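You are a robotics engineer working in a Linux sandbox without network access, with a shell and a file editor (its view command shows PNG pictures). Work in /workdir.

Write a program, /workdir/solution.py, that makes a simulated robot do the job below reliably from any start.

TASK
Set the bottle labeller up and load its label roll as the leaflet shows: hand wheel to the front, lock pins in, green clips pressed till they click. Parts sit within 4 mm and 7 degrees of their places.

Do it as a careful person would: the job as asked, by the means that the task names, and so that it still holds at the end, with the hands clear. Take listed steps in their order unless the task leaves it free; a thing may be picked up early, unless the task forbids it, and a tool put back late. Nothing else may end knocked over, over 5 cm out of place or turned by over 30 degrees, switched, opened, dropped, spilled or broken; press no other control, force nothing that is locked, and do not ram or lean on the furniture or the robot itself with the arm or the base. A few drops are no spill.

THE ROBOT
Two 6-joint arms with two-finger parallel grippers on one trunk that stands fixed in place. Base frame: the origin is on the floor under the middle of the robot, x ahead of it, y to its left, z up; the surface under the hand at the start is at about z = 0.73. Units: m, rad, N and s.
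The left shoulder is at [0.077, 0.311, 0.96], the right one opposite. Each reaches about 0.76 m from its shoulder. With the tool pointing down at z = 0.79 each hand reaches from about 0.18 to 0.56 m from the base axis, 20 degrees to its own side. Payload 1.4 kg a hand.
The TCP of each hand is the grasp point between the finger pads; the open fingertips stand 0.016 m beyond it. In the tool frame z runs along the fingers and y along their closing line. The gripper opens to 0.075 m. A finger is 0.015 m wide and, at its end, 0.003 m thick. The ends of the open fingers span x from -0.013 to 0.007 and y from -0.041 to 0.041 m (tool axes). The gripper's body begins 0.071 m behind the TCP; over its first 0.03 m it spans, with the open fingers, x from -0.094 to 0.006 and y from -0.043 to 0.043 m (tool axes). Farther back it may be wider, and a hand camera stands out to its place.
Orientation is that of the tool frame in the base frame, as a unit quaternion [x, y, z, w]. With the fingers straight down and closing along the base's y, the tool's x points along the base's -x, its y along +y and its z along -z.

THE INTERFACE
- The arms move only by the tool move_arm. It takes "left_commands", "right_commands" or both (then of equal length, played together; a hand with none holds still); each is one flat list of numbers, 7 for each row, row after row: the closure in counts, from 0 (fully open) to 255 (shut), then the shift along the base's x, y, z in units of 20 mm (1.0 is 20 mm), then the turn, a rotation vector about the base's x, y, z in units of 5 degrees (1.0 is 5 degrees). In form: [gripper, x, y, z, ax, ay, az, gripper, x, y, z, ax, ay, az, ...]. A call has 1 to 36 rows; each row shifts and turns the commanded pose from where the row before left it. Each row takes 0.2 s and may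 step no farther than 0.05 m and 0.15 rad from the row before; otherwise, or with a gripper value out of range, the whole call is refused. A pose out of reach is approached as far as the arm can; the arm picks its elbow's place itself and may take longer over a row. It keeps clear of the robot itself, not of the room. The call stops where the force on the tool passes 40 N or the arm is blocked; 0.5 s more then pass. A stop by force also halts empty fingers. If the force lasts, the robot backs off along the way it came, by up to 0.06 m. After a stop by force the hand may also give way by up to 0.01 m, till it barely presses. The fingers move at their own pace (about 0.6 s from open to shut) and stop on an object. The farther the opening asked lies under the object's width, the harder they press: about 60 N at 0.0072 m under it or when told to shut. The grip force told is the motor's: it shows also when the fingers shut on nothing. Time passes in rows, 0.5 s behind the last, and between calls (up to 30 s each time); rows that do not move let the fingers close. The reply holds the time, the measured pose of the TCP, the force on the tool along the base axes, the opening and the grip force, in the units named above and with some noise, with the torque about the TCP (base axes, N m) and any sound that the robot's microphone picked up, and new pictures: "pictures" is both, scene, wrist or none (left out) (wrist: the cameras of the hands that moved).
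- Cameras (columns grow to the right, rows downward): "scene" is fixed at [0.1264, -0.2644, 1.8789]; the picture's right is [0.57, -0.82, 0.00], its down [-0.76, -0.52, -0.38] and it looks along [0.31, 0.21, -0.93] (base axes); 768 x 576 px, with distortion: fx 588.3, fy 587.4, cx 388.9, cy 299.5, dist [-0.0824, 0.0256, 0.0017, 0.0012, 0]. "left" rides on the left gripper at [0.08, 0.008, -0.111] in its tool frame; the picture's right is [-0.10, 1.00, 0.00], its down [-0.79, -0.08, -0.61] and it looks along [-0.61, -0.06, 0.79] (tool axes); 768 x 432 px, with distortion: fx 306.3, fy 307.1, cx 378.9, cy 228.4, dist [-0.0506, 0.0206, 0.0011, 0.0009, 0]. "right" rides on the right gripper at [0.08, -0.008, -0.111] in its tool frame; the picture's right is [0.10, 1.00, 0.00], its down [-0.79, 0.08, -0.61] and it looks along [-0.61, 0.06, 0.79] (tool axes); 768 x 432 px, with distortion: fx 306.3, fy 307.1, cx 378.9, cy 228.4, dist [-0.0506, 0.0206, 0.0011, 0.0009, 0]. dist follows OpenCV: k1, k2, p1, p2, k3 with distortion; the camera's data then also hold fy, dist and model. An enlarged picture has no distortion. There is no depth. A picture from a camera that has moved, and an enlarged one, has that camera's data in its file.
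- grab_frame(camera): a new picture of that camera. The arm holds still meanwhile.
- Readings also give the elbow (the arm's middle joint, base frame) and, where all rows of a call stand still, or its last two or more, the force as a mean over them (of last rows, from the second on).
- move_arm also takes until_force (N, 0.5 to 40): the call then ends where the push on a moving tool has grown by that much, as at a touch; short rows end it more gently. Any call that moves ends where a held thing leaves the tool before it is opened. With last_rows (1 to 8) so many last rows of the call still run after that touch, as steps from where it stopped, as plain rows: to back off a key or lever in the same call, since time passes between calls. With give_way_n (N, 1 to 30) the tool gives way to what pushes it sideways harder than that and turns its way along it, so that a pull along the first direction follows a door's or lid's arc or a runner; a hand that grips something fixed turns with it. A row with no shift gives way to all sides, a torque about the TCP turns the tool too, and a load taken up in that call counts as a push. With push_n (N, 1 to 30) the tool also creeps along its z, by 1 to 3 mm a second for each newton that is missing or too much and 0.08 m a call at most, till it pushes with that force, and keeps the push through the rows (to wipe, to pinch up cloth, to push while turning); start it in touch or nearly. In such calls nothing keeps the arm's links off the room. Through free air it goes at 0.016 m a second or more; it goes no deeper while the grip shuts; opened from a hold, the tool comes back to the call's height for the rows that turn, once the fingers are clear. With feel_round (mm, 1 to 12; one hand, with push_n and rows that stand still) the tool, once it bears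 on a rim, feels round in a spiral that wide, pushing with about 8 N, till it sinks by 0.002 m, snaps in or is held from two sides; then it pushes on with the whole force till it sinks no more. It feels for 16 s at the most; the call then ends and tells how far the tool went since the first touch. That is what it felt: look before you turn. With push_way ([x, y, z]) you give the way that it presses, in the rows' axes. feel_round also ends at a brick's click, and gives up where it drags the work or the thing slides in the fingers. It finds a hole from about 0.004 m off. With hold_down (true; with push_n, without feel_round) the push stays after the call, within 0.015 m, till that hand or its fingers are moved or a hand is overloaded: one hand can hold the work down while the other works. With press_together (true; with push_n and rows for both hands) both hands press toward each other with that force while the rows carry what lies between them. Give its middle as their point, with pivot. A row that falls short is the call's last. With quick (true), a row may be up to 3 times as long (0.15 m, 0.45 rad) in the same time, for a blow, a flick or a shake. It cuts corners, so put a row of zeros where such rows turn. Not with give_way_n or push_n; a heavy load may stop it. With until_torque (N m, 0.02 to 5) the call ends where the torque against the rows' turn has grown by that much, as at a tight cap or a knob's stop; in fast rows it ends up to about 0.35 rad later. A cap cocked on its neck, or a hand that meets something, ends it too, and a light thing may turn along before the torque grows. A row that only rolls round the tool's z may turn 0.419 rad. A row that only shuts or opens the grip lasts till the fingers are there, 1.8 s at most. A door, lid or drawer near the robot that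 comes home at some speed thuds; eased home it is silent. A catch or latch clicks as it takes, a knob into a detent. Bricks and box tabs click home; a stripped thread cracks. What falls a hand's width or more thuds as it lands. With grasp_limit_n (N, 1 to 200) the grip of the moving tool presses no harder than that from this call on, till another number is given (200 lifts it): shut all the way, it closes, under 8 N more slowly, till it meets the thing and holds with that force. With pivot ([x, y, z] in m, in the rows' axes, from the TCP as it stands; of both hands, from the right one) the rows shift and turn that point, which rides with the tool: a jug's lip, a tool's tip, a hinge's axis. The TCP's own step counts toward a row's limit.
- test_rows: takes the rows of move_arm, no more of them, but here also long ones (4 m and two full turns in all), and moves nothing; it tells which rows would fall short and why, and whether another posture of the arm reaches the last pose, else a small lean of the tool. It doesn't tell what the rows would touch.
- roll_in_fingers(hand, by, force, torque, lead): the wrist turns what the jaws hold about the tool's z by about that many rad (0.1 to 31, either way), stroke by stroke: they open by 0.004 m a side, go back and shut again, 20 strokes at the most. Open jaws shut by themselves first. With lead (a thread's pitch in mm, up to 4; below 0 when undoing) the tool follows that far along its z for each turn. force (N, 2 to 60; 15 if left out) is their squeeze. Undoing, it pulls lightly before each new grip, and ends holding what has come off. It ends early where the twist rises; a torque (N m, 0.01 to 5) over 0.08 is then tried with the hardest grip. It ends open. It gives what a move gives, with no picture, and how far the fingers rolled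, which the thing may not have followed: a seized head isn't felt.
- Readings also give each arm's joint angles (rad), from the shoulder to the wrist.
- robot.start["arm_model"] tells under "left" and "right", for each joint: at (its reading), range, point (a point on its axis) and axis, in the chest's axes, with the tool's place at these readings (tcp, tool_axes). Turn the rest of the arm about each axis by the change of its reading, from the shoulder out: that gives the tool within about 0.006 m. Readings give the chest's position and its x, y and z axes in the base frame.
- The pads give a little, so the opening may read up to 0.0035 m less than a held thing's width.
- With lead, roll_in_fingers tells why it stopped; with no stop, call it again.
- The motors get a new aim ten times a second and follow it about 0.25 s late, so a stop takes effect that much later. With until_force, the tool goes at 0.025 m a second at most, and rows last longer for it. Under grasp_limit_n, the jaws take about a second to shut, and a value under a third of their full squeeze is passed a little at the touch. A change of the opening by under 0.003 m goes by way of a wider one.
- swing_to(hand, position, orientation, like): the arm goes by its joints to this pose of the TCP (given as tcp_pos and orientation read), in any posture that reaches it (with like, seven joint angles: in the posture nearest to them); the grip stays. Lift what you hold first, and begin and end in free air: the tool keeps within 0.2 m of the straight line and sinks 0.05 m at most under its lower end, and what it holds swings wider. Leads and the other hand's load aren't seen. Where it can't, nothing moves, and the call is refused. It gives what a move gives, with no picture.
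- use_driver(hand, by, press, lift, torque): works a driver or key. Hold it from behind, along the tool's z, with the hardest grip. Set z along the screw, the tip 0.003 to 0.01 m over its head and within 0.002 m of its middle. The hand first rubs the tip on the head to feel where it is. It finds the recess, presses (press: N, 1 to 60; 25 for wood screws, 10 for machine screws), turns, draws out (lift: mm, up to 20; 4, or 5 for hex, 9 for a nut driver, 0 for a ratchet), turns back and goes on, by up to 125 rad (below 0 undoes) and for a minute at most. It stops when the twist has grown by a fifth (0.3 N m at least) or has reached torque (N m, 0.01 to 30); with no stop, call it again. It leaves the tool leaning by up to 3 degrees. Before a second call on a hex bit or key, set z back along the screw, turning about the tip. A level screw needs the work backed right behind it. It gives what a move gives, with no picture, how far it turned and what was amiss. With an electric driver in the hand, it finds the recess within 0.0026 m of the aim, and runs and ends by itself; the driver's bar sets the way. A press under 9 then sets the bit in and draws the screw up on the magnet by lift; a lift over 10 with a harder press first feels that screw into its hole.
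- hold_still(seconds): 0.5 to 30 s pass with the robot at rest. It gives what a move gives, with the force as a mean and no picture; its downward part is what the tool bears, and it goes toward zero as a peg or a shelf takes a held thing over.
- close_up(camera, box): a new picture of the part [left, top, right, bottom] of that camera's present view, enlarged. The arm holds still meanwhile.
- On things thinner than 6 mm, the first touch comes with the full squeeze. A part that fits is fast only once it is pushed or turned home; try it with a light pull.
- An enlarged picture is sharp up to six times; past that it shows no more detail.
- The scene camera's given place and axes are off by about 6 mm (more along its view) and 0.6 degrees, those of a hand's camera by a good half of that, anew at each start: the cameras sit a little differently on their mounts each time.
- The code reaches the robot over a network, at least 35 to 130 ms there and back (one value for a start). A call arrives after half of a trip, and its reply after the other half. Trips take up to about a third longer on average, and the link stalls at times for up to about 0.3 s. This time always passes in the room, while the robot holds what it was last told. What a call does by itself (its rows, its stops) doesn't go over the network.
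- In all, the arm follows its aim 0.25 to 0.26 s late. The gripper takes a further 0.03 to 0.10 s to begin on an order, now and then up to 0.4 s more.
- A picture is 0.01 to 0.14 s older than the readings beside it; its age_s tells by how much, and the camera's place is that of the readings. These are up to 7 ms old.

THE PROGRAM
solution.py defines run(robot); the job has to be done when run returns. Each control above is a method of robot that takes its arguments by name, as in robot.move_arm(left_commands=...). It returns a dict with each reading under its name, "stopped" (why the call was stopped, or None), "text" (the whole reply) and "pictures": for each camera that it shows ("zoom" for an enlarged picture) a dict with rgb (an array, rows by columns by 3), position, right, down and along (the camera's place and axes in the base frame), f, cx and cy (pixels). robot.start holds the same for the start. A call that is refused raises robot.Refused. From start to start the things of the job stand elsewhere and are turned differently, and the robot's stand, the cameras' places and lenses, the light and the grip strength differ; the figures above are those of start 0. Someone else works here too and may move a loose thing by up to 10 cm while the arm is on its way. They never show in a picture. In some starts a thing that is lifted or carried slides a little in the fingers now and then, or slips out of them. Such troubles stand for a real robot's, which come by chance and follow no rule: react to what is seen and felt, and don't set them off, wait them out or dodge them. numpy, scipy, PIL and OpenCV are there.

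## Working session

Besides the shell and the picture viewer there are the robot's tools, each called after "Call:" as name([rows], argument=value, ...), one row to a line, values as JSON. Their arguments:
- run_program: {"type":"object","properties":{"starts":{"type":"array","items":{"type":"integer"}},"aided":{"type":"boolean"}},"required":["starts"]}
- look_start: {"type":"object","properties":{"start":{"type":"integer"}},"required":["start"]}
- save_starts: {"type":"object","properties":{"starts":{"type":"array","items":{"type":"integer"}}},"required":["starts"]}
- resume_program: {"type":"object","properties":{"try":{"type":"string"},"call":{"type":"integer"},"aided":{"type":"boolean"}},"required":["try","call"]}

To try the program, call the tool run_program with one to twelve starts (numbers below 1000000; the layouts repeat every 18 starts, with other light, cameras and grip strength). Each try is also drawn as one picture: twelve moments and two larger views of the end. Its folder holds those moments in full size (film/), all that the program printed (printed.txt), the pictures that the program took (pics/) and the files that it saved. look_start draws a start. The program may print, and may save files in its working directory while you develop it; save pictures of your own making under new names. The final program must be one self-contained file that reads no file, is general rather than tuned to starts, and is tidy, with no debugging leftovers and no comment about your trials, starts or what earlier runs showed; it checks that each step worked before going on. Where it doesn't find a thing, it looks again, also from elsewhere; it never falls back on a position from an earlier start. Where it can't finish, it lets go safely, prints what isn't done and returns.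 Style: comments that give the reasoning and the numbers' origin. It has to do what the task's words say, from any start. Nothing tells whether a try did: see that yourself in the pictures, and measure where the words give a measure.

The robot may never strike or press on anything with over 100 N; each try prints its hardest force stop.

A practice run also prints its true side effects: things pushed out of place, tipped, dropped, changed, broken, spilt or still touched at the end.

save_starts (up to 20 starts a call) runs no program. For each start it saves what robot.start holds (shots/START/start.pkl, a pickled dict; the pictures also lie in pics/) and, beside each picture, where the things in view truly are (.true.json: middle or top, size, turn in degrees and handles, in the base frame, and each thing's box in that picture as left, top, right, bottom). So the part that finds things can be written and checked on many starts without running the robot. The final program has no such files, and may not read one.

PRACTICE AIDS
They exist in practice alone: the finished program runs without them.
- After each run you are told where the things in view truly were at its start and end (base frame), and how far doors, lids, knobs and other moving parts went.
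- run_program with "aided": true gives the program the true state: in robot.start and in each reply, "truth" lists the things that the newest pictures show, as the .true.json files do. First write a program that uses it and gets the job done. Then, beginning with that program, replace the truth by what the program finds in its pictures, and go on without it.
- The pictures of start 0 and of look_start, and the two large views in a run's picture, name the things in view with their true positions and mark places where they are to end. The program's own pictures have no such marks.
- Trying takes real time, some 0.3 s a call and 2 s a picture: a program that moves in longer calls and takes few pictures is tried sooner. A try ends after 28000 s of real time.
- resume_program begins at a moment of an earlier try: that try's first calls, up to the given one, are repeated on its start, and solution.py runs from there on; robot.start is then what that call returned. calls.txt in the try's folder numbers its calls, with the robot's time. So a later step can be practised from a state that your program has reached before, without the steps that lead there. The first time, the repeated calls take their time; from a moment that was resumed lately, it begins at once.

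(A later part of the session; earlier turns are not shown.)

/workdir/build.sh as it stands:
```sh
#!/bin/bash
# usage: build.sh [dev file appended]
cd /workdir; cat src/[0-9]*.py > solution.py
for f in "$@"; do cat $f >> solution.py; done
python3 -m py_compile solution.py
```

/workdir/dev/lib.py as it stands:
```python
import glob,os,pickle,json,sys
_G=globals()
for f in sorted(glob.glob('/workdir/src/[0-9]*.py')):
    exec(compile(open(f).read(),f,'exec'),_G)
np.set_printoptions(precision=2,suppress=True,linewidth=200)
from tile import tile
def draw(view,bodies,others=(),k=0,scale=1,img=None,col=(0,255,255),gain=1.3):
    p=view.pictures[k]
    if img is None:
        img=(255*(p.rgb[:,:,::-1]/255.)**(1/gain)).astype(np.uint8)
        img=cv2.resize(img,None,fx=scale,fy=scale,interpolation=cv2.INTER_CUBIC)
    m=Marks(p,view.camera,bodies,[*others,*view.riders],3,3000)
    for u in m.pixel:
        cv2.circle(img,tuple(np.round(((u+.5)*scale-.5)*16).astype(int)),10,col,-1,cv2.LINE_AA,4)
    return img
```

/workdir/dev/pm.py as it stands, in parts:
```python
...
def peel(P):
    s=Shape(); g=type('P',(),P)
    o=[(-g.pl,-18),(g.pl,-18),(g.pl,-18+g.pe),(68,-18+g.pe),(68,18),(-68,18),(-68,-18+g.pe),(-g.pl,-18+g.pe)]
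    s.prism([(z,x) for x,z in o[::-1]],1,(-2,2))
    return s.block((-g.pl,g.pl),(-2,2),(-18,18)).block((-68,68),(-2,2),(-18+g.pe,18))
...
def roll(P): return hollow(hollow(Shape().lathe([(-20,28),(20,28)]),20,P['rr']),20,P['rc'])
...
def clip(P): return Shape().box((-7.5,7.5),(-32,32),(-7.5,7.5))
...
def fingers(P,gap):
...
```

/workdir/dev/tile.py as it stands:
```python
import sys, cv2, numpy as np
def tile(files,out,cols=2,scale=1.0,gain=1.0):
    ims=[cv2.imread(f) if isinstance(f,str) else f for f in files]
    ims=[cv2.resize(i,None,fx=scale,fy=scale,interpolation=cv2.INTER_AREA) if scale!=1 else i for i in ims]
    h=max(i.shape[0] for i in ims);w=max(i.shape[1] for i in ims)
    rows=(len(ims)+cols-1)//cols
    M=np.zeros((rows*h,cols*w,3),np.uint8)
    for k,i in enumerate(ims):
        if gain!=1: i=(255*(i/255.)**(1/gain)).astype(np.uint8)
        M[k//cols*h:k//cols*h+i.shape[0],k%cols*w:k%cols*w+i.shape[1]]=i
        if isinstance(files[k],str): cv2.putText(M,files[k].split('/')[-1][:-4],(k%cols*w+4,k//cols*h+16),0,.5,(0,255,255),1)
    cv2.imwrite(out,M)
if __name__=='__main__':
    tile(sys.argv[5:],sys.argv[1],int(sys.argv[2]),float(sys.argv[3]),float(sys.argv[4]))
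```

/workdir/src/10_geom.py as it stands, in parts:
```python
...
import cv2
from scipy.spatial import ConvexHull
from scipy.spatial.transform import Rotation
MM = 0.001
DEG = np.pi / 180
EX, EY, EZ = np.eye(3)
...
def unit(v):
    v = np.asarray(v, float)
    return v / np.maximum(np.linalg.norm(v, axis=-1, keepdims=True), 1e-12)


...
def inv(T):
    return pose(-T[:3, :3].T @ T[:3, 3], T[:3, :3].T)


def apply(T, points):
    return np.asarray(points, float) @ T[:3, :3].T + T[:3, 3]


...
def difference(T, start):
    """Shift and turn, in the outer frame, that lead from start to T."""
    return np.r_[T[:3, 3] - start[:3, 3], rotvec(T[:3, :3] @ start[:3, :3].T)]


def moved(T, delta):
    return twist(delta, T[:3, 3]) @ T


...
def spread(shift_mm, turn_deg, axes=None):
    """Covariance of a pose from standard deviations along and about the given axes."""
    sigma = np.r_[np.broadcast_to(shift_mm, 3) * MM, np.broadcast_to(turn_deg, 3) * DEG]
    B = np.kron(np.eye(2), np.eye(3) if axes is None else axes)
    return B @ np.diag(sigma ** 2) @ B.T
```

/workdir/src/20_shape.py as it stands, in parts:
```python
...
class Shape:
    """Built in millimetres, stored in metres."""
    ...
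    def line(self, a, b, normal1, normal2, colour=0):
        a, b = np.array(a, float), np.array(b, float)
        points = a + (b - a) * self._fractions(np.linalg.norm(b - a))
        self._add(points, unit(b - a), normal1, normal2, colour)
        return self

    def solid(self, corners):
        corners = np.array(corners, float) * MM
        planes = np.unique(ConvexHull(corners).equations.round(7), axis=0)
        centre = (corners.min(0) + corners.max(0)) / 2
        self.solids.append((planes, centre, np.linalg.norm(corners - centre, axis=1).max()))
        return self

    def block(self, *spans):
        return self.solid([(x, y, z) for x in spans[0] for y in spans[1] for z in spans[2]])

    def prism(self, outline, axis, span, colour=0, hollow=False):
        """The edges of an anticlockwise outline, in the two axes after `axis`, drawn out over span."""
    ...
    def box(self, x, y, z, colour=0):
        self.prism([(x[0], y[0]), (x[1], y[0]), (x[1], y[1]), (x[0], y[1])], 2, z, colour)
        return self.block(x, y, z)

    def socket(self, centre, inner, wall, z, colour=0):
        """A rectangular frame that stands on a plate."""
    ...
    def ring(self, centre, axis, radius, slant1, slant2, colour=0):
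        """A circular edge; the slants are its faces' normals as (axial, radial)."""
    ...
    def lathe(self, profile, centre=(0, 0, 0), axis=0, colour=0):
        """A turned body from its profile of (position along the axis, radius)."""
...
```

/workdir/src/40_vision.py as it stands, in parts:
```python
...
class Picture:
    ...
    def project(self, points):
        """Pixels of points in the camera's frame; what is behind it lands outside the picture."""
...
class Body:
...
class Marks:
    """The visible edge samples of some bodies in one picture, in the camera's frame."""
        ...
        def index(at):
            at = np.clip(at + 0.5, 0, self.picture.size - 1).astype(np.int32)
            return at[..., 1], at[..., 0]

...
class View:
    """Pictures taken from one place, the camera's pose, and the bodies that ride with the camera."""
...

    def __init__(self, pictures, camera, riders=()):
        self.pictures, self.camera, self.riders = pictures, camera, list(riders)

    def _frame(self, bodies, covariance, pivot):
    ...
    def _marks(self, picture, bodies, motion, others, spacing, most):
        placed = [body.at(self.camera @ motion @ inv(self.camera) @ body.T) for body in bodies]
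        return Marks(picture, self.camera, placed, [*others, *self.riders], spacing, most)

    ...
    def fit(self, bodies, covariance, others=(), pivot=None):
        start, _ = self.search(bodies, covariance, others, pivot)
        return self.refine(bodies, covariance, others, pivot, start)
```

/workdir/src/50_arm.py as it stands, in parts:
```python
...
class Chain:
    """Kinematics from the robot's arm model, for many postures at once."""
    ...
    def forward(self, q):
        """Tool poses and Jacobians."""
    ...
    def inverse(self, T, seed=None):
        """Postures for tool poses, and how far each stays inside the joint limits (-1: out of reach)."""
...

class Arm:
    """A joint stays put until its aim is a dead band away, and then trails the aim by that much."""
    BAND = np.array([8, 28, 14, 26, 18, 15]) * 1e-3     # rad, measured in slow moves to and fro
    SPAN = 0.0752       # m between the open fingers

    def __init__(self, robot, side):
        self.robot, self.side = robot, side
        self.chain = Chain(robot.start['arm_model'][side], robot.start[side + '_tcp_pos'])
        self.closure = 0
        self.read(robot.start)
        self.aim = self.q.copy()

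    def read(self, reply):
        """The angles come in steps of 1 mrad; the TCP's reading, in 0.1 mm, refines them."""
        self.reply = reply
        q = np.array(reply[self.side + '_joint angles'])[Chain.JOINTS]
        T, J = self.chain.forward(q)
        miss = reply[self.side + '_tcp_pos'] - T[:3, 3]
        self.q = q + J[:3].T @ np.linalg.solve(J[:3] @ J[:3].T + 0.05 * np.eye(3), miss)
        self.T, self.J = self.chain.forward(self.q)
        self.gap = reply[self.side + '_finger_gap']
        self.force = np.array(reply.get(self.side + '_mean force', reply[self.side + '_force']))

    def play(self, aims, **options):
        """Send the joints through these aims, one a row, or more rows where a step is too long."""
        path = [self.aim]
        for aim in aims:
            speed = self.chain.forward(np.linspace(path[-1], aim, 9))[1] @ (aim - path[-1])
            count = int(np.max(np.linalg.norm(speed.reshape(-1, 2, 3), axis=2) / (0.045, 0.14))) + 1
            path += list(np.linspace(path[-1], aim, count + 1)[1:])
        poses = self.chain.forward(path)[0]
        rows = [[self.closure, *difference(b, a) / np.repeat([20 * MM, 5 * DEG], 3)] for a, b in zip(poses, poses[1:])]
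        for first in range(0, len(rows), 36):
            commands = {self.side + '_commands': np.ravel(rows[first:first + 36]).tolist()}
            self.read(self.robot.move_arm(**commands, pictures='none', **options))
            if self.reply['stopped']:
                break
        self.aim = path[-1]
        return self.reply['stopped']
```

Call:
run_program(starts=[1], aided=true)

```text
start 1: the program ran to its end; ended at 62 s after 32 calls; force stops 0; side effects: lb base is still touched; picture: runs/011_start1/film.png
truly, at the start (base frame, m): yellow guide disc middle [0.389, 0.324, 0.772], turned -87.0 degrees; yellow guide disc middle [0.469, 0.327, 0.772], turned -87.0 degrees; label roll middle [0.489, 0.235, 0.767], turned -153.0 degrees; blue take-up spool middle [0.34, 0.108, 0.75], turned 167.0 degrees; red lock pin middle [0.578, 0.357, 0.77], turned -87.0 degrees; red lock pin middle [0.58, 0.302, 0.77], turned -87.0 degrees; side plate middle [0.55, -0.38, 0.765], turned -90.0 degrees; side plate middle [0.608, -0.38, 0.765], turned -90.0 degrees; orange drive roller middle [0.48, -0.45, 0.752], turned 155.0 degrees; black roller middle [0.351, -0.05, 0.744], turned 19.0 degrees; white peel plate middle [0.43, -0.273, 0.756], turned -90.0 degrees; green axle clip middle [0.55, -0.277, 0.745], turned -90.0 degrees; green axle clip middle [0.614, -0.247, 0.745], turned 59.0 degrees; labeller base middle [0.52, -0.025, 0.782], turned -90.0 degrees; reel board middle [0.496, 0.278, 0.748], turned -87.0 degrees; roller board middle [0.49, -0.345, 0.74], turned -90.0 degrees
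truly, at the end (base frame, m): yellow guide disc middle [0.389, 0.324, 0.772], turned -87.0 degrees; yellow guide disc middle [0.469, 0.327, 0.772], turned -87.0 degrees; label roll middle [0.489, 0.235, 0.767], turned -153.0 degrees; blue take-up spool middle [0.34, 0.108, 0.75], turned 167.0 degrees; red lock pin middle [0.578, 0.357, 0.77], turned -87.0 degrees; red lock pin middle [0.58, 0.302, 0.77], turned -87.0 degrees; side plate middle [0.55, -0.38, 0.765], turned -90.0 degrees; side plate middle [0.608, -0.38, 0.765], turned -90.0 degrees; orange drive roller middle [0.48, -0.45, 0.752], turned 155.0 degrees; black roller middle [0.351, -0.05, 0.744], turned 19.0 degrees; white peel plate middle [0.43, -0.273, 0.756], turned -90.0 degrees; green axle clip middle [0.55, -0.277, 0.745], turned -90.0 degrees; green axle clip middle [0.614, -0.247, 0.745], turned 59.0 degrees; labeller base middle [0.52, -0.025, 0.782], turned -90.0 degrees; roller board middle [0.49, -0.345, 0.74], turned -90.0 degrees; shirt basket middle [0.805, 0.03, 0.77], turned -90.0 degrees
3, -0.22, 0.04, 0.03] 
j3 -0.08 p [534.3 -70.4 745.2] aim-q [ -7.1  78.3  34.2 -51.6  -8.7   3.1] F [-4.1 -0.9 14.1] tau [0.46, -6.22, -2.49, 0.22, 0.01, 0.0] 
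j4 0.08 p [536.5 -71.  745.1] aim-q [-10.   77.5  31.9  39.5  52.3   1.1] F [-4.   0.1 10.8] tau [1.09, -4.76, -1.86, 0.16, -0.26, -0.06] 
j4 -0.08 p [535.1 -69.4 745. ] aim-q [ -1.9  77.8  34.   33.5 -69.7   1.1] F [-3.6 -1.4 15.4] tau [0.05, -7.28, -3.28, -0.24, 0.33, 0.04] 
j5 0.08 p [536.1 -70.1 745. ] aim-q [-1.8 78.4 32.1 33.3 -8.8 25.2] F [-3.4 -0.8 14. ] tau [0.42, -6.63, -3.0, -0.23, 0.07, -0.05] 
j5 -0.08 p [536.2 -70.6 745.1] aim-q [ -4.   77.2  33.8  40.5   6.7 -25. ] F [-3.6  0.2 10.9] tau [0.87, -4.98, -2.09, 0.02, -0.11, 0.1] 
up p [530.7 -73.4 779.1] aim-q [ -2.1 -23.9  -1.1  26.    3.3  13.1] F [ 5.6  3.3 -2.1] tau [0.35, -0.2, -1.65, -1.51, -0.12, 0.1] 
until p [534.  -71.1 746.7] aim-q [ -3.7 -82.7 -33.5 138.5   1.5  12. ] F [0.  1.1 2.4] tau [0.57, -1.23, -0.77, -0.17, -0.09, -0.04] 
up48 p [522.2 -77.7 756.3] aim-q [ -2.2 -54.6 -33.9  58.1   3.4  13.1] F [ 1.7  1.1 -3.3] tau [0.18, 1.13, 0.12, -0.4, -0.06, -0.01] 
down36 p [533.1 -71.9 757.7] aim-q [ -3.1 -57.6 -34.1 112.3   1.4  12.1] F [-0.7 -0.7  2.1] tau [-0.13, -0.74, -0.15, 0.22, 0.05, -0.08] 
push p [543.7 -66.5 743.7] aim-q [ -3.5 -96.8 -31.7 194.4  -0.5  12.1] F [-4.2 -1.7  7.6] tau [0.19, -2.92, -0.59, 0.55, 0.05, -0.11] 
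t: 42.7
left_tcp_pos: [0.3135, 0.1216, 0.9913]
left_orientation: [0.008, 1.0, -0.003, 0.01]
left_force: [0.4, 0.0, 0.0]
left_mean force: [0.03, 0.02, -0.03]
left_moment: [-0.03, 0.01, -0.02]
left_finger_gap: 0.0752
left_gripper_force: 0.0
left_joint angles: [0.543, 0.271, 0.0, 1.468, 1.382, 1.574, 0
after p [544.3 -66.2 743.6] aim-q [ -3.5 -97.7 -31.4 197.9  -0.5  12. ] F [-6.5 -2.8 11.1] tau [0.18, -4.15, -0.68, 0.9, 0.07, -0.13] 
feel p [545.2 -66.5 739.5] aim-q [  -8.   -32.5 -237.4  466.5  -23.    -3.8] F [-1.6 -0.2 10.6] tau [0.31, -5.27, -2.75, -0.83, 0.11, -0.02] 
t: 60.7
left_tcp_pos: [0.3135, 0.1216, 0.9913]
left_orientation: [0.008, 1.0, -0.003, 0.01]
left_force: [0.2, 0.3, 1.0]
left_mean force: [0.0, -0.08, 0.0]
left_moment: [-0.01, 0.03, -0.01]
left_finger_gap: 0.0752
left_gripper_force: 0.1
left_joint angles: [0.543, 0.271, 0.0, 1.468, 1.382, 1.574, 0.527]
left_elbow: [0.1358, 0.256, 1.2154]
right_tcp_pos: [0.5453, -0.0666, 0.7395]
right_orientation: 
up48 p [518.2 -80.9 743.5] aim-q [  -7.    13.9 -262.3  328.5  -20.7   -1.9] F [ 6.8  4.2 -1.4] tau [0.4, -1.21, -2.79, -1.9, -0.12, 0.2]
```

```bash
cd /workdir; head -19 runs/011_start1/printed.txt; grep -v "^left\|^right\|^chest\|^t:\|^free\|^J2\|^j[0-9]" runs/011_start1/printed.txt | cut -c1-250 | tail -12
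```

```text
free p [525.  -73.2 844. ] aim-q [ -6.6  -1.7 -18.2   7.7   5.2  10.1] F [-2.2 -0.9 -0.7] tau [0.16, 0.65, 0.93, 0.64, -0.04, -0.1] 
free p [525.  -74.9 757.2] aim-q [ -4.  -17.8   6.4 -13.3   1.6  -2. ] F [ 0.3  0.6 -0.6] tau [0.19, 0.23, 0.01, -0.06, -0.08, 0.03] 
J2 p [526.3 -74.2 757.3] aim-q [-3.9  1.6  7.  -7.4  1.6 -1. ] F [0.4 0.5 0.6] tau [0.15, -0.41, -0.37, -0.17, -0.03, 0.03] 
J2 p [526.1 -74.6 757.1] aim-q [-3.5 21.7  6.  -7.5  1.5 -0.9] F [-0.2  0.1  1.6] tau [0.09, -0.71, -0.34, 0.0, -0.02, 0.02] 
J2 p [523.4 -76.1 750.8] aim-q [-4.  31.4  0.9 -3.9 -0.4 -1. ] F [-0.8 -0.2  2.5] tau [0.06, -1.05, -0.38, 0.09, 0.05, 0.0] 
J2 p [522.2 -76.9 747.1] aim-q [-3.7 44.1  0.1 -2.6 -0.5 -0.9] F [-1.6 -0.5  5.3] tau [0.09, -2.26, -0.84, 0.16, 0.04, 0.01] 
J2 p [522.  -77.  746.8] aim-q [-3.9 63.1  1.2 -4.  -0.4  1. ] F [-4.1 -1.3  8.3] tau [0.26, -3.19, -0.74, 0.63, 0.02, -0.03] 
J2 p [522.  -77.1 746.7] aim-q [-3.9 82.2  2.8 -6.  -1.4 -1. ] F [-9.  -3.6 11.8] tau [0.32, -3.88, 0.12, 1.64, 0.05, -0.12] 
J2 p [521.9 -77.2 746.6] aim-q [ -4.  100.6   6.   -9.4  -1.4   1. ] F [-11.1  -5.2  15.3] tau [0.03, -5.15, -0.01, 2.02, 0.14, -0.13] 
j0 0.02 p [520.1 -74.5 746.5] aim-q [  7.4  97.2  13.  -18.7  -8.5   1.1] F [-10.   -5.3  15.6] tau [-0.24, -5.44, -0.37, 1.84, 0.27, -0.14] 
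j0 -0.02 p [521.9 -77.4 746.4] aim-q [-26.6  95.2  16.3 -20.4 -10.8   1.2] F [-9.5 -1.7 15.7] tau [1.25, -5.92, -1.13, 1.34, -0.15, 0.01] 
j2 0.04 p [521.  -77.5 746.6] aim-q [ -7.2  99.4  48.9 -16.8 -10.7   1.1] F [-3.3 -0.4 18.3] tau [0.53, -8.42, -3.89, -0.14, 0.06, 0.01] 
j2 -0.04 p [525.3 -74.6 746.7] aim-q [ -7.5  79.3   9.4 -36.9  -8.5  -1. ] F [-11.3  -4.8  13.3] tau [0.28, -4.18, 0.5, 2.19, 0.11, -0.17] 
j3 0.08 p [524.3 -76.3 746.6] aim-q [ -7.1  85.1  36.9  49.3 -12.7   3.1] F [-3.4 -0.3 15.8] tau [0.61, -7.42, -3.43, -0.22, 0.04, 0.03] 
j3 -0.08 p [534.3 -70.4 745.2] aim-q [ -7.1  78.3  34.2 -51.6  -8.7   3.1] F [-4.1 -0.9 14.1] tau [0.46, -6.22, -2.49, 0.22, 0.01, 0.0] 
j4 0.08 p [536.5 -71.  745.1] aim-q [-10.   77.5  31.9  39.5  52.3   1.1] F [-4.   0.1 10.8] tau [1.09, -4.76, -1.86, 0.16, -0.26, -0.06] 
j4 -0.08 p [535.1 -69.4 745. ] aim-q [ -1.9  77.8  34.   33.5 -69.7   1.1] F [-3.6 -1.4 15.4] tau [0.05, -7.28, -3.28, -0.24, 0.33, 0.04] 
j5 0.08 p [536.1 -70.1 745. ] aim-q [-1.8 78.4 32.1 33.3 -8.8 25.2] F [-3.4 -0.8 14. ] tau [0.42, -6.63, -3.0, -0.23, 0.07, -0.05] 
j5 -0.08 p [536.2 -70.6 745.1] aim-q [ -4.   77.2  33.8  40.5   6.7 -25. ] F [-3.6  0.2 10.9] tau [0.87, -4.98, -2.09, 0.02, -0.11, 0.1] 
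up p [530.7 -73.4 779.1] aim-q [ -2.1 -23.9  -1.1  26.    3.3  13.1] F [ 5.6  3.3 -2.1] tau [0.35, -0.2, -1.65, -1.51, -0.12, 0.1] 
until p [534.  -71.1 746.7] aim-q [ -3.7 -82.7 -33.5 138.5   1.5  12. ] F [0.  1.1 2.4] tau [0.57, -1.23, -0.77, -0.17, -0.09, -0.04] 
up48 p [522.2 -77.7 756.3] aim-q [ -2.2 -54.6 -33.9  58.1   3.4  13.1] F [ 1.7  1.1 -3.3] tau [0.18, 1.13, 0.12, -0.4, -0.06, -0.01] 
down36 p [533.1 -71.9 757.7] aim-q [ -3.1 -57.6 -34.1 112.3   1.4  12.1] F [-0.7 -0.7  2.1] tau [-0.13, -0.74, -0.15, 0.22, 0.05, -0.08] 
push p [543.7 -66.5 743.7] aim-q [ -3.5 -96.8 -31.7 194.4  -0.5  12.1] F [-4.2 -1.7  7.6] tau [0.19, -2.92, -0.59, 0.55, 0.05, -0.11] 
after p [544.3 -66.2 743.6] aim-q [ -3.5 -97.7 -31.4 197.9  -0.5  12. ] F [-6.5 -2.8 11.1] tau [0.18, -4.15, -0.68, 0.9, 0.07, -0.13] 
feel p [545.2 -66.5 739.5] aim-q [  -8.   -32.5 -237.4  466.5  -23.    -3.8] F [-1.6 -0.2 10.6] tau [0.31, -5.27, -2.75, -0.83, 0.11, -0.02] 
up48 p [518.2 -80.9 743.5] aim-q [  -7.    13.9 -262.3  328.5  -20.7   -1.9] F [ 6.8  4.2 -1.4] tau [0.4, -1.21, -2.79, -1.9, -0.12, 0.2] 
```

```bash
cd /workdir/dev; python3 - <<'E'
from pm import *
from collections import defaultdict
S=defaultdict(list)
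for s in range(18):
    d=pickle.load(open(f'../shots/{s}/start.pkl','rb'))
    for c in ('scene','left','right'):
        p=Picture(d['pictures'][c]); h,sa,v=p.hsv
        for t in json.load(open(f'../shots/{s}/pics/000_{c}.true.json'))['things']:
            if 'box' not in t: continue
            l,tp,r,b=t['box']; 
            if min(l,tp)<3 or r>p.size[0]-3 or b>p.size[1]-3: continue
            u,w=(l+r)//2,(tp+b)//2
            sl=np.s_[w-1:w+2,u-1:u+2]
            S[t['name']].append((np.degrees(np.angle(np.exp(1j*np.radians(h[sl])).mean())),np.median(sa[sl]),np.median(v[sl])))
for n,a in S.items():
    a=np.array(a); print(f'{n:22s}',len(a),*[np.percentile(a[:,k],[5,20,50,80,95]).round(2 if k else 0) for k in range(3)])
E
cd ..; python3 dev/tile.py pics/t.png 2 1 1.0 $(ls runs/007_start9/pics/*zoom*.png | sed -n '9p;11p;16p;19p'); ls runs/007_start9/pics | head -5
```

```text
yellow guide disc      74 [38. 40. 42. 44. 51.] [0.21 0.4  0.71 0.81 0.84] [0.54 0.63 0.78 0.99 1.12]
label roll             37 [ 42.  55.  75. 106. 127.] [0.11 0.18 0.24 0.32 0.38] [0.31 0.57 0.85 1.11 1.21]
blue take-up spool     39 [-147. -145. -144. -143. -142.] [0.45 0.53 0.57 0.62 0.64] [0.56 0.78 0.93 1.05 1.08]
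red lock pin           68 [5. 6. 6. 8. 8.] [0.72 0.78 0.82 0.85 0.86] [0.5  0.59 0.67 0.76 0.82]
side plate             84 [38. 43. 54. 68. 82.] [0.1  0.12 0.17 0.23 0.29] [0.33 0.38 0.45 0.49 0.54]
orange drive roller    37 [19. 20. 21. 22. 30.] [0.66 0.8  0.84 0.86 0.9 ] [0.58 0.93 1.08 1.17 1.26]
black roller           39 [37. 42. 48. 58. 76.] [0.11 0.14 0.18 0.23 0.3 ] [0.2  0.24 0.28 0.3  0.37]
white peel plate       42 [38. 43. 47. 53. 61.] [0.14 0.18 0.22 0.28 0.3 ] [0.48 0.56 0.8  0.89 1.08]
green axle clip        69 [ 93. 114. 120. 122. 125.] [0.3  0.42 0.52 0.57 0.61] [0.45 0.59 0.75 0.91 0.97]
reel board             30 [39. 48. 59. 75. 92.] [0.09 0.11 0.14 0.27 0.45] [0.19 0.38 0.59 0.7  1.  ]
pink cleaning cloth    18 [-2. -0.  3. 35. 48.] [0.21 0.35 0.42 0.44 0.49] [0.26 0.3  0.87 1.09 1.13]
roller board           30 [38. 45. 60. 82. 89.] [0.07 0.08 0.12 0.26 0.42] [0.2  0.23 0.55 0.64 0.72]
labeller base          19 [ 43.  52. 131. 143. 147.] [0.13 0.18 0.29 0.4  0.56] [0.11 0.22 0.34 0.55 0.69]
washing tray           10 [-2.  3. 23. 81. 90.] [0.09 0.12 0.33 0.44 0.47] [0.32 0.39 0.51 0.87 1.02]
000_left.json
000_left.png
000_right.json
000_right.png
000_scene.json
```

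View /workdir/pics/t.png

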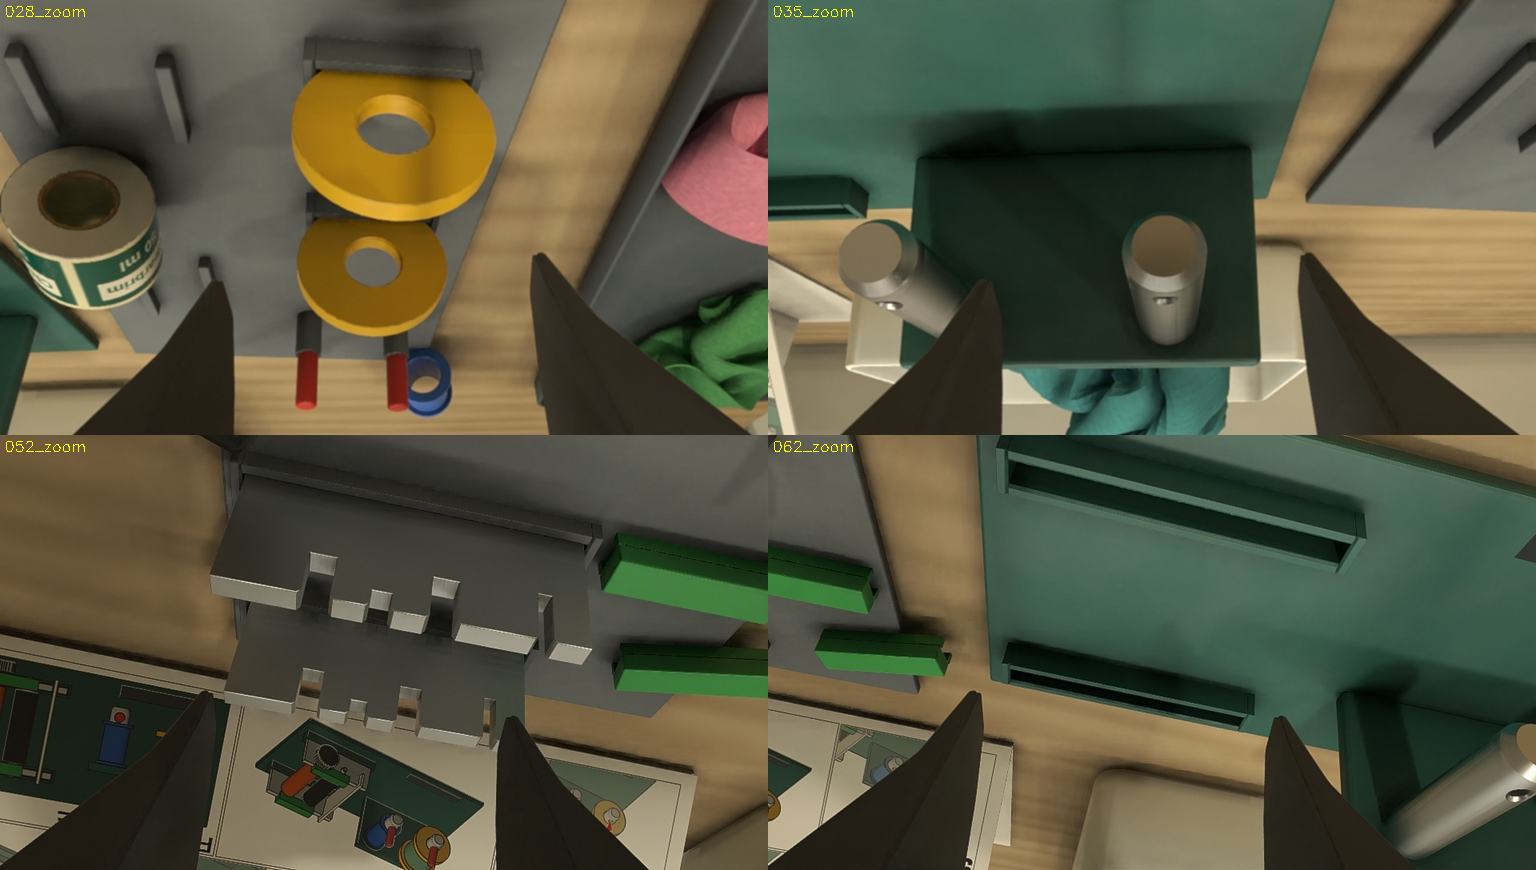

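```bash
cd /workdir; cat > src/30_parts.py <<'E'
# ---------------------------------------------------------------------------------------------
# The kit. Sizes are in mm, measured in close views. Every part has the frame that it will have in
# the labeller: x to the back, y to the left, z up, with the origin in its middle.
# ---------------------------------------------------------------------------------------------

YELLOW, BLUE, RED, ORANGE, GREEN, BLACK, TEAL = range(1, 8)
# Hue and its tolerance, range of saturation, range of brightness. The wood is yellow too, but paler.
COLOURS = {YELLOW: ((43, 9), (0.66, 1), (0.2, 9)), BLUE: ((216, 20), (0.33, 1), (0.1, 9)),
           RED: ((3, 10), (0.6, 1), (0.1, 9)), ORANGE: ((20, 8), (0.68, 1), (0.2, 9)),
           GREEN: ((118, 19), (0.35, 1), (0.2, 9)), BLACK: ((0, 180), (0, 0.5), (0, 0.42)),
           TEAL: ((152, 28), (0.16, 1), (0.08, 9))}

DECK = 10                       # top of the base plate
SOCKET_X, SOCKET_Y, SOCKET_TOP = 56, -95, 24
SHAFTS, SHAFT_Z, SHAFT_END, SHAFT_RADIUS = (118.4, 35.2), 85, -49, 12       # left and right
WALL, PIN_X = 28, -36           # the face that the reels lie against; the holes in the shafts
PLATE_TOP = DECK + 55
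# The notches of a side plate, from left to right: place, width, depth.
PEEL_NOTCH, BLACK_NOTCH, KEY_NOTCH, ORANGE_NOTCH = (45, 5.1, 20), (12, 9, 18), (-8, 6.6, 7), (-28, 9, 18)
AXLE = 3.8
PEEL_EAR = -5.5                 # the lower edge of the peel plate's ears


def base_shape():
    shape = Shape().box((-85, 85), (-170, 170), (0, DECK - 0.3))
    shape.box((WALL + 0.4, 37.3), (8.8, 154.7), (DECK, 105))
    for y in SHAFTS:
        shape.lathe([(SHAFT_END, 9), (SHAFT_END + 4, SHAFT_RADIUS), (WALL, SHAFT_RADIUS)], (0, y, SHAFT_Z))
        shape.ring(np.array([PIN_X, y, SHAFT_Z + SHAFT_RADIUS - 0.45]), 2, 3.7, (1, 0), (1, 0))
    for x in (-SOCKET_X, SOCKET_X):
        shape.socket((x, SOCKET_Y), (9, 121), 3.8, (DECK, SOCKET_TOP - 0.4))
    label = [(-77.7, 30.1, DECK), (-62, 30.1, DECK), (-62, 130, DECK), (-77.7, 130, DECK)]
    for a, b in zip(label, label[1:] + label[:1]):
        shape.line(a, b, EZ, EZ)
    return shape


PLATE_HOLDERS, PEEL_HOLDER = ((59.8, -35.2), (117.8, -35.2)), (-59.7, 71.9)
DISC_HOLDERS, PIN_STANDS = ((-105.2, 50.6), (-25.3, 50.6)), ((84.7, 74.8), (84.7, 19.8))


def roller_board_shape():
    shape = Shape().box((-150, 150), (-105, 105), (0, 8))
    for place in PLATE_HOLDERS:
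        shape.socket(place, (10.8, 123.4), 3, (8, 16))
    shape.socket(PEEL_HOLDER, (104.8, 4.8), 3.5, (8, 16))
    for x in (-89.6, -21.4):
        for y in (7.4, -62):
            shape.box((x - 3.7, x + 3.7), (y - 15.8, y + 15.8), (8, 16.4))
    return shape


def reel_board_shape():
    shape = Shape().box((-150, 150), (-105, 105), (0, 8))
    for place in DISC_HOLDERS:
        shape.socket(place, (10, 54.7), 3.4, (8, 20))
    for x, y in PIN_STANDS:
        shape.lathe([(8, 7.6), (37, 7.6)], (x, y, 0), axis=2)
    for x, half, rails in ((-82.6, 24.3, (-77.5, -31.2)), (48.3, 30, (-72.1, -37.8))):
        for y in rails:
            shape.box((x - half, x + half), (y - 2.4, y + 2.4), (8, 13))
    return shape


def plate_shape():
    outline = [(-60, -27.5), (60, -27.5), (60, 27.5)]
    for y, width, depth in (PEEL_NOTCH, BLACK_NOTCH, KEY_NOTCH, ORANGE_NOTCH):
        outline += [(y + side * width / 2, 27.5 - low * depth) for side, low in ((1, 0), (1, 1), (-1, 1), (-1, 0))]
    outline.append((-60, 27.5))
    shape = Shape().prism(outline, 0, (-4, 4))
    for (left, top), (right, _) in zip(outline[2::2], outline[3::2]):
        shape.block((-4, 4), (right, left), (-27.5, top))
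    return shape


def peel_shape():
    half = [(18, 68), (PEEL_EAR, 68), (PEEL_EAR, 51.2), (-18, 51.2)]
    shape = Shape().prism(half + [(z, -x) for z, x in half[::-1]], 1, (-2, 2))
    return shape.block((-51.2, 51.2), (-2, 2), (-18, 18)).block((-68, 68), (-2, 2), (PEEL_EAR, 18))


def mirrored(half):
    return [(-x, radius) for x, radius in half[::-1]] + half


def roller_shape(colour, front, back):
    collar = [(47, 6.8), (50, 6.8), (50, AXLE)]
    shape = Shape().lathe([(-47, 13.9), (47, 13.9)], colour=colour).lathe(collar + [(back, AXLE)])
    return shape.lathe(front + mirrored(collar)[:3])


def reel_shape(half, bores, colour=0):
    shape = Shape().lathe(mirrored(half), colour=colour)
    for side in (-1, 1):
        for radius in bores:
            shape.ring(EX * side * half[-1][0], 0, radius, (side, 0), (side, 0))
    return shape


def finger_shape(gap):
    """The fingers, in the tool frame, and the gripper's body behind them."""
    shape = Shape()
    # Cuts across a finger: z, x of its front and back, y of its inside and of its outside in front and behind.
    cuts = [(16, 6, -5.6, 0, 2.6, 2.6), (-10.2, 6.3, -27.9, 0.56, 7.1, 7.1), (-53.3, 6.7, -64.1, 3.1, 24.4, 13.6)]
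    for side in (-1, 1):
        rings = [np.array([(x, side * (gap / 2 + y), z)
                           for x, y in ((front, inner), (front, outer), (back, behind), (back, inner))])
                 for z, front, back, inner, outer, behind in cuts]
        for near, far in zip(rings, rings[1:]):
            normals = side * unit(np.cross(np.roll(far, -1, axis=0) - far, near - far))
            normals *= np.sign(normals[0] @ EX)
            for k in range(4):
                shape.line(near[k], far[k], normals[k], normals[k - 1])
                if near is rings[0]:
                    shape.line(near[k], near[(k + 1) % 4], normals[k], EZ)
            shape.solid(np.vstack([near, far]))
    return shape.block((-94, 7), (-gap / 2 - 24, gap / 2 + 24), (-101, cuts[-1][0]))


class Kind:
    """A kind of part. The fingers always close along its y."""

    def __init__(self, name, shape, width, holds, clearance, colour=0, axis=None, reversible=True):
        self.name, self.shape, self.colour = name, shape, colour
        self.width = width * MM                 # between the fingers
        self.holds = np.array(holds) * MM       # where the pads may lie, the best place first
        self.clearance = clearance * MM         # on each side, between the open fingers and the part
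        self.axis = axis                        # of a round part
        self.reversible = reversible            # the same after half a turn about z


PLATE = Kind('side plate', plate_shape(), 31, [(0, -8, 23.5)], 3, reversible=False)
BLACK_ROLLER = Kind('black roller', roller_shape(BLACK, [(-66, AXLE)], 66), 28,
                    [(x, 0, 1.5) for x in (0, -14, 14)], 9, BLACK, EX)
ORANGE_ROLLER = Kind('orange roller', roller_shape(ORANGE, [(-79.2, 19.7), (-66.2, 19.7), (-66.2, AXLE)], 65), 28,
                     [(x, 0, 1.5) for x in (-8, 6, -20)], 9, ORANGE, EX, reversible=False)
PEEL = Kind('peel plate', peel_shape(), 4, [(0, 0, 10)], 8)
CLIP = Kind('green clip', Shape().box((-7.4, 7.4), (-32, 32), (-7.5, 7.4), GREEN), 64, [(0, 0, 7.5)], 5.5, GREEN)
DISC = Kind('guide disc', reel_shape([(4, 34)], [13.6], YELLOW), 68, [(0, 0, 0)], 3.5, YELLOW, EX)
ROLL = Kind('label roll', reel_shape([(20, 28)], [13.9, 14.8]), 56, [(-6, 0, 0)], 8, 0, EX)
SPOOL = Kind('spool', reel_shape([(24.2, 16), (24.2, 20), (28, 20)], [12.8], BLUE), 32, [(-4, 0, 0)], 10, BLUE, EX)
PIN = Kind('lock pin', Shape().lathe([(-6.2, 6.5), (30, 6.5)], axis=2, colour=RED).lathe([(-30, 3), (-6.2, 3)], axis=2),
           13, [(0, 0, 16)], 9, RED, EZ, reversible=False)

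E
python3 - <<'E'
import sys; sys.path.insert(0,'/workdir/dev')
from pm import *
a=finger_shape(40); b=fingers(P,40)
print(np.abs(a.edges-b.edges).max(0))
print(np.abs(PEEL.shape.edges[:,6:12].mean(0)-peel(P).edges[:,6:12].mean(0)), (PEEL.shape.edges[:,:3]*PEEL.shape.edges[:,6:9]).sum(1).mean(), len(ORANGE_ROLLER.shape.solids))
E
```

```text
[0. 0. 0. 0. 0. 0. 0. 0. 0. 0. 0. 0. 0.]
[0. 0. 0. 0. 0. 0.] 0.02625307262569833 6
```

```bash
cd /workdir; python3 - <<'E'
s=open('src/40_vision.py').read()
s=s.replace('''    def __init__(self, pictures, camera, riders=()):
        self.pictures, self.camera, self.riders = pictures, camera, list(riders)
''','''    def __init__(self, pictures, camera, riders=()):
        self.pictures, self.camera, self.riders = pictures, camera, list(riders)    # riders: in its frame
''')
s=s.replace('''        return Marks(picture, self.camera, placed, [*others, *self.riders], spacing, most)''','''        riders = [rider.at(self.camera @ rider.T) for rider in self.riders]
        return Marks(picture, self.camera, placed, [*others, *riders], spacing, most)''')
open('src/40_vision.py','w').write(s)
s=open('dev/lib.py').read()
s=s.replace("m=Marks(p,view.camera,bodies,[*others,*view.riders],3,3000)","m=view._marks(p,bodies,np.eye(4),others,3,3000)")
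open('dev/lib.py','w').write(s)
s=open('src/50_arm.py').read()
s=s[:s.index('class Arm:')]+'''class Arm:
    """A joint is a soft spring with dry friction: it stays put until its aim is a dead band away, and then
    trails the aim by that much. Slow ramps make it jump, but short kicks move it by a few mrad."""
    BAND = np.array([8, 28, 14, 26, 18, 15]) * 1e-3         # rad, measured in slow moves to and fro
    KICK = np.array([13, 45, 27, 39, 31, 26]) * 1e-3        # rad; one row of this just starts a joint
    SCATTER = np.array([1, 3, 3.5, 3, 1.5, 2]) * 1e-3       # rad, of the step that a kick gives
    STIFFNESS = np.array([80, 80, 80, 10, 10, 10])          # N m a radian, measured by pressing on the table
    SUBSETS = (np.arange(1, 64)[:, None] >> np.arange(6)) % 2
    SPAN = 0.0752       # m between the open fingers

    def __init__(self, robot, side):
        self.robot, self.side = robot, side
        self.chain = Chain(robot.start['arm_model'][side], robot.start[side + '_tcp_pos'])
        self.closure = 0
        self.read(robot.start)
        self.aim = self.q.copy()
        self.sag = np.zeros(6)          # aim less angle in the middle of the dead band
        self.kick = self.KICK.copy()

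    def read(self, reply):
        """The angles come in steps of 1 mrad; the TCP's reading, in 0.1 mm, refines them."""
        self.reply = reply
        q = np.array(reply[self.side + '_joint angles'])[Chain.JOINTS]
        T, J = self.chain.forward(q)
        miss = reply[self.side + '_tcp_pos'] - T[:3, 3]
        self.q = q + J[:3].T @ np.linalg.solve(J[:3] @ J[:3].T + 0.05 * np.eye(3), miss)
        self.T, self.J = self.chain.forward(self.q)
        self.gap = reply[self.side + '_finger_gap']

    def play(self, aims, **options):
        """Send the joints through these aims, one a row, or more rows where a step is too long."""
        path = [self.aim]
        for aim in aims:
            aim = np.clip(aim, *(self.chain.limits + (0.01, -0.01)).T)
            speed = self.chain.forward(np.linspace(path[-1], aim, 9))[1] @ (aim - path[-1])
            count = int(np.max(np.linalg.norm(speed.reshape(-1, 2, 3), axis=2) / (0.045, 0.14))) + 1
            path += list(np.linspace(path[-1], aim, count + 1)[1:])
        poses = self.chain.forward(path)[0]
        rows = [[self.closure, *difference(b, a) / np.repeat([20 * MM, 5 * DEG], 3)] for a, b in zip(poses, poses[1:])]
        self.aim = path[-1]
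        for first in range(0, len(rows), 36):
            commands = {self.side + '_commands': np.ravel(rows[first:first + 36]).tolist()}
            self.read(self.robot.move_arm(**commands, pictures='none', **options))
            if self.reply['stopped']:
                self.aim, self.sag = self.q.copy(), np.zeros(6)     # a stop sets the aim back to the arm
                return False
        return True

    def follow(self, postures):
        """Through free air, one posture a row. Each aim leads by the dead band, and ends in its middle."""
        path = np.vstack([self.q, postures])
        lead = self.BAND * np.clip(np.diff(path, axis=0) / (0.05 * self.BAND), -1, 1)
        last = path[-1] + self.sag
        if self.play([*(path[1:] + self.sag + lead), last + lead[-1], last]):
            swept = np.abs(path[-1] - path[max(len(path) - 5, 0)]) > self.BAND
            self.sag += 0.5 * swept * np.clip(path[-1] - self.q, -self.BAND, self.BAND)

    def settle(self, target, tolerance, tries=12):
        """Kick the joints until the tool's pose is within the tolerance (a covariance) of that posture's.
        Each time only those joints are kicked that promise more than their scatter spoils."""
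        for _ in range(tries):
            miss = target - self.q
            H = self.J.T @ np.linalg.solve(tolerance, self.J)
            if miss @ H @ miss < 1:
                return True
            blocks = H * self.SUBSETS[:, None] * self.SUBSETS[:, :, None] + np.eye(6)
            steps = np.linalg.solve(blocks, (self.SUBSETS * (H @ miss))[..., None])[..., 0]
            costs = ((miss - steps) @ H * (miss - steps)).sum(1) + self.SUBSETS @ (self.SCATTER ** 2 * np.diag(H))
            step = steps[costs.argmin()]
            step *= min(1, 8 * MM / np.linalg.norm(self.J[:3] @ step), 0.04 / np.abs(step).max())
            side, before = np.sign(step), self.q
            self.play([before + self.sag + side * self.kick + step, before + self.sag + step])
            # What a joint fell short by moves that edge of its dead band.
            gone = side * (self.q - before)
            short = np.where(gone < 0.0007, np.maximum(np.abs(step), 0.15 * self.BAND), np.abs(step) - gone)
            short = 0.3 * np.abs(side) * np.clip(short, -0.7 * self.BAND, 0.7 * self.BAND)
            self.sag += side * short
            self.kick = np.clip(self.kick + short, 0.7 * self.KICK, 1.5 * self.KICK)
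        return False

    def open_to(self, gap, rows=3, **options):
        self.closure = float(np.clip(255 * (1 - gap / self.SPAN), 0, 255))
        self.play([self.aim] * rows, **options)

'''
open('src/50_arm.py','w').write(s)
E
cat > src/60_hand.py <<'E'
# ---------------------------------------------------------------------------------------------
# Hands: where the tool truly is, what its camera sees, and where it may go
# ---------------------------------------------------------------------------------------------

class Drift:
    """How the tool's true pose differs from the read one: a Gaussian process over the postures."""
    REACH = np.array([0.6, 0.5, 0.5, 0.6, 0.6, 1.5])        # rad over which the error changes

    def __init__(self, chain):
        self.chain = chain
        self.postures, self.errors, self.noises = [], [], []

    def _kernel(self, a, b):
        def factors(postures):
            # A shift of the whole arm, a shift in the tool's frame, and turns about the joints' axes.
            T, J = self.chain.forward(postures)
            F = np.zeros((len(T), 6, 12))
            F[:, :3, :3], F[:, :3, 3:6] = 8 * MM * np.eye(3), 3 * MM * T[:, :3, :3]
            F[:, 3:, 6:] = J[:, 3:] * np.array([1, 1, 1, 2, 2.5, 5]) * DEG
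            return F.reshape(-1, 12)
        apart = (((np.array(a)[:, None] - np.array(b)) / self.REACH) ** 2).sum(2)
        return (factors(a) @ factors(b).T + np.kron(np.exp(-0.5 * apart), spread(3.5, 1))
                + np.kron(np.exp(-20 * apart), spread(0.7, 0.2)))

    def add(self, q, error, noise):
        self.postures, self.errors, self.noises = (old[-39:] + [new] for old, new in zip(
            (self.postures, self.errors, self.noises), (q, error, noise)))
        # Load and play change the error between visits, so the newest look counts the most.
        stale = [noise + min(age, 6) * spread(0.4, 0.1) for age, noise in enumerate(self.noises[::-1])][::-1]
        self.inverse = np.linalg.inv(self._kernel(self.postures, self.postures) + block_diag(*stale))

    def at(self, q):
        """The error and its covariance."""
        prior = self._kernel([q], [q])
        if not self.postures:
            return np.zeros(6), prior
        link = self._kernel([q], self.postures)
        gain = link @ self.inverse
        return gain @ np.ravel(self.errors), prior - gain @ link.T


class Thing(Body):
    def __init__(self, kind, T):
        super().__init__(kind.shape, T, 1.5 * MM)
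        self.kind = kind
        self.fitted = False     # it is part of the labeller now


class Hand(Arm):
    """Its pose is reckoned from its camera; the fingers and what they hold are measured in the pictures."""

    def __init__(self, robot, side, bench):
        super().__init__(robot, side)
        self.bench = bench
        self.mount = inv(self.T) @ Picture(robot.start['pictures'][side]).given
        self.drift = Drift(self.chain)
        self.fingers = np.eye(4)                # in the tool's frame, as is the hold
        self.fingers_known = False
        self.held, self.hold = None, None

    def tool(self, q=None):
        q = self.q if q is None else q
        return moved(self.chain.forward(q)[0], self.drift.at(q)[0])

    def posture(self, tool, seed=None):
        """The reading at which the tool truly has this pose, and its room within the joint limits."""
        q, room = self.chain.inverse(tool, seed)
        for _ in range(2):
            q, room = self.chain.inverse(moved(tool, -self.drift.at(q)[0]), q)
        return q, room

    def view(self, zoom=None):
        """A picture, and an enlarged one of the middle of these points."""
        wide = Picture(self.robot.grab_frame(camera=self.side)['pictures'][self.side])
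        camera, pictures = self.tool() @ self.mount, [wide]
        if zoom is not None:
            pixels = wide.project(apply(inv(camera), zoom))
            half = wide.size / 2 * np.clip(np.max((np.ptp(pixels, axis=0) + 70) / wide.size), 0.33, 0.6)
            middle = np.clip((pixels.min(0) + pixels.max(0)) / 2, half, wide.size - half)
            box = np.r_[middle - half, middle + half].astype(int).tolist()
            pictures.append(Picture(self.robot.close_up(camera=self.side, box=box)['pictures']['zoom']))
        riders = [Body(finger_shape(self.gap / MM), inv(self.mount) @ self.fingers, 2 * MM)]
        if self.held:
            riders.append(Body(self.held.shape, inv(self.mount) @ self.hold, 2 * MM))
        return View(pictures, camera, riders)

    def find_fingers(self, view):
        """The camera sits a few mm off its given place, which the open fingers in its picture reveal."""
        alone = View(view.pictures, self.mount)
        doubt = spread(1, 0.1) if self.fingers_known else spread(4, 0.35)
        motion, _, share, _ = alone.fit([Body(view.riders[0].shape, self.fingers)], doubt, pivot=self.mount[:3, 3])
        note('fingers', share, apply(motion @ self.fingers, (0, 0, 0)) / MM)
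        if share > 0.5:
            self.fingers, self.fingers_known = motion @ self.fingers, True
            view.riders[0].T = inv(self.mount) @ self.fingers

    def bearings(self, view, landmarks):
        """Fit the landmarks to learn where the camera truly is."""
        others = [body for body in self.bench.bodies() if body not in landmarks and body is not self.held]
        tool = self.tool()
        doubt = 2 * self.drift.at(self.q)[1] + spread(1.5, 0.4)
        motion, covariance, share, count = view.fit(landmarks, doubt, others, tool[:3, 3])
        note('bearings', share, count, difference(inv(motion) @ tool, tool) / np.repeat([MM, DEG], 3))
        if share < 0.4 or count < 60:
            return False
        self.drift.add(self.q, difference(inv(motion) @ tool, self.T), covariance + spread(0.05, 0.02))
        view.camera = self.tool() @ self.mount
        return True

    def find_held(self, view, doubt):
        """Fit what the fingers hold; the doubt is in its own axes."""
        alone = View(view.pictures, self.mount, view.riders[:1])
        B = np.kron(np.eye(2), self.hold[:3, :3])
        motion, _, share, count = alone.fit([Body(self.held.shape, self.hold)], B @ doubt @ B.T,
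                                            pivot=apply(self.fingers, PAD))
        note('held', share, count, B.T @ difference(motion @ self.hold, self.hold) / np.repeat([MM, DEG], 3))
        if share < 0.45:
            return False
        self.hold = motion @ self.hold
        view.riders[1].T = inv(self.mount) @ self.hold
        return True

    def glide(self, tool, step=6 * MM):
        """In a straight line."""
        start = self.tool()
        way = difference(tool, start)
        count = int(max(np.linalg.norm(way[:3]) / step, np.linalg.norm(way[3:]) / (6 * step))) + 1
        end = self.chain.forward(self.posture(tool, self.q)[0])[0]
        way = difference(end, self.T)
        self.follow(self.chain.inverse([moved(self.T, way * (k + 1) / count) for k in range(count)], self.q)[0])

E
sed -i 's/^from scipy.spatial import ConvexHull/from scipy.linalg import block_diag\nfrom scipy.spatial import ConvexHull/' src/10_geom.py
```

```text
(no output)
```

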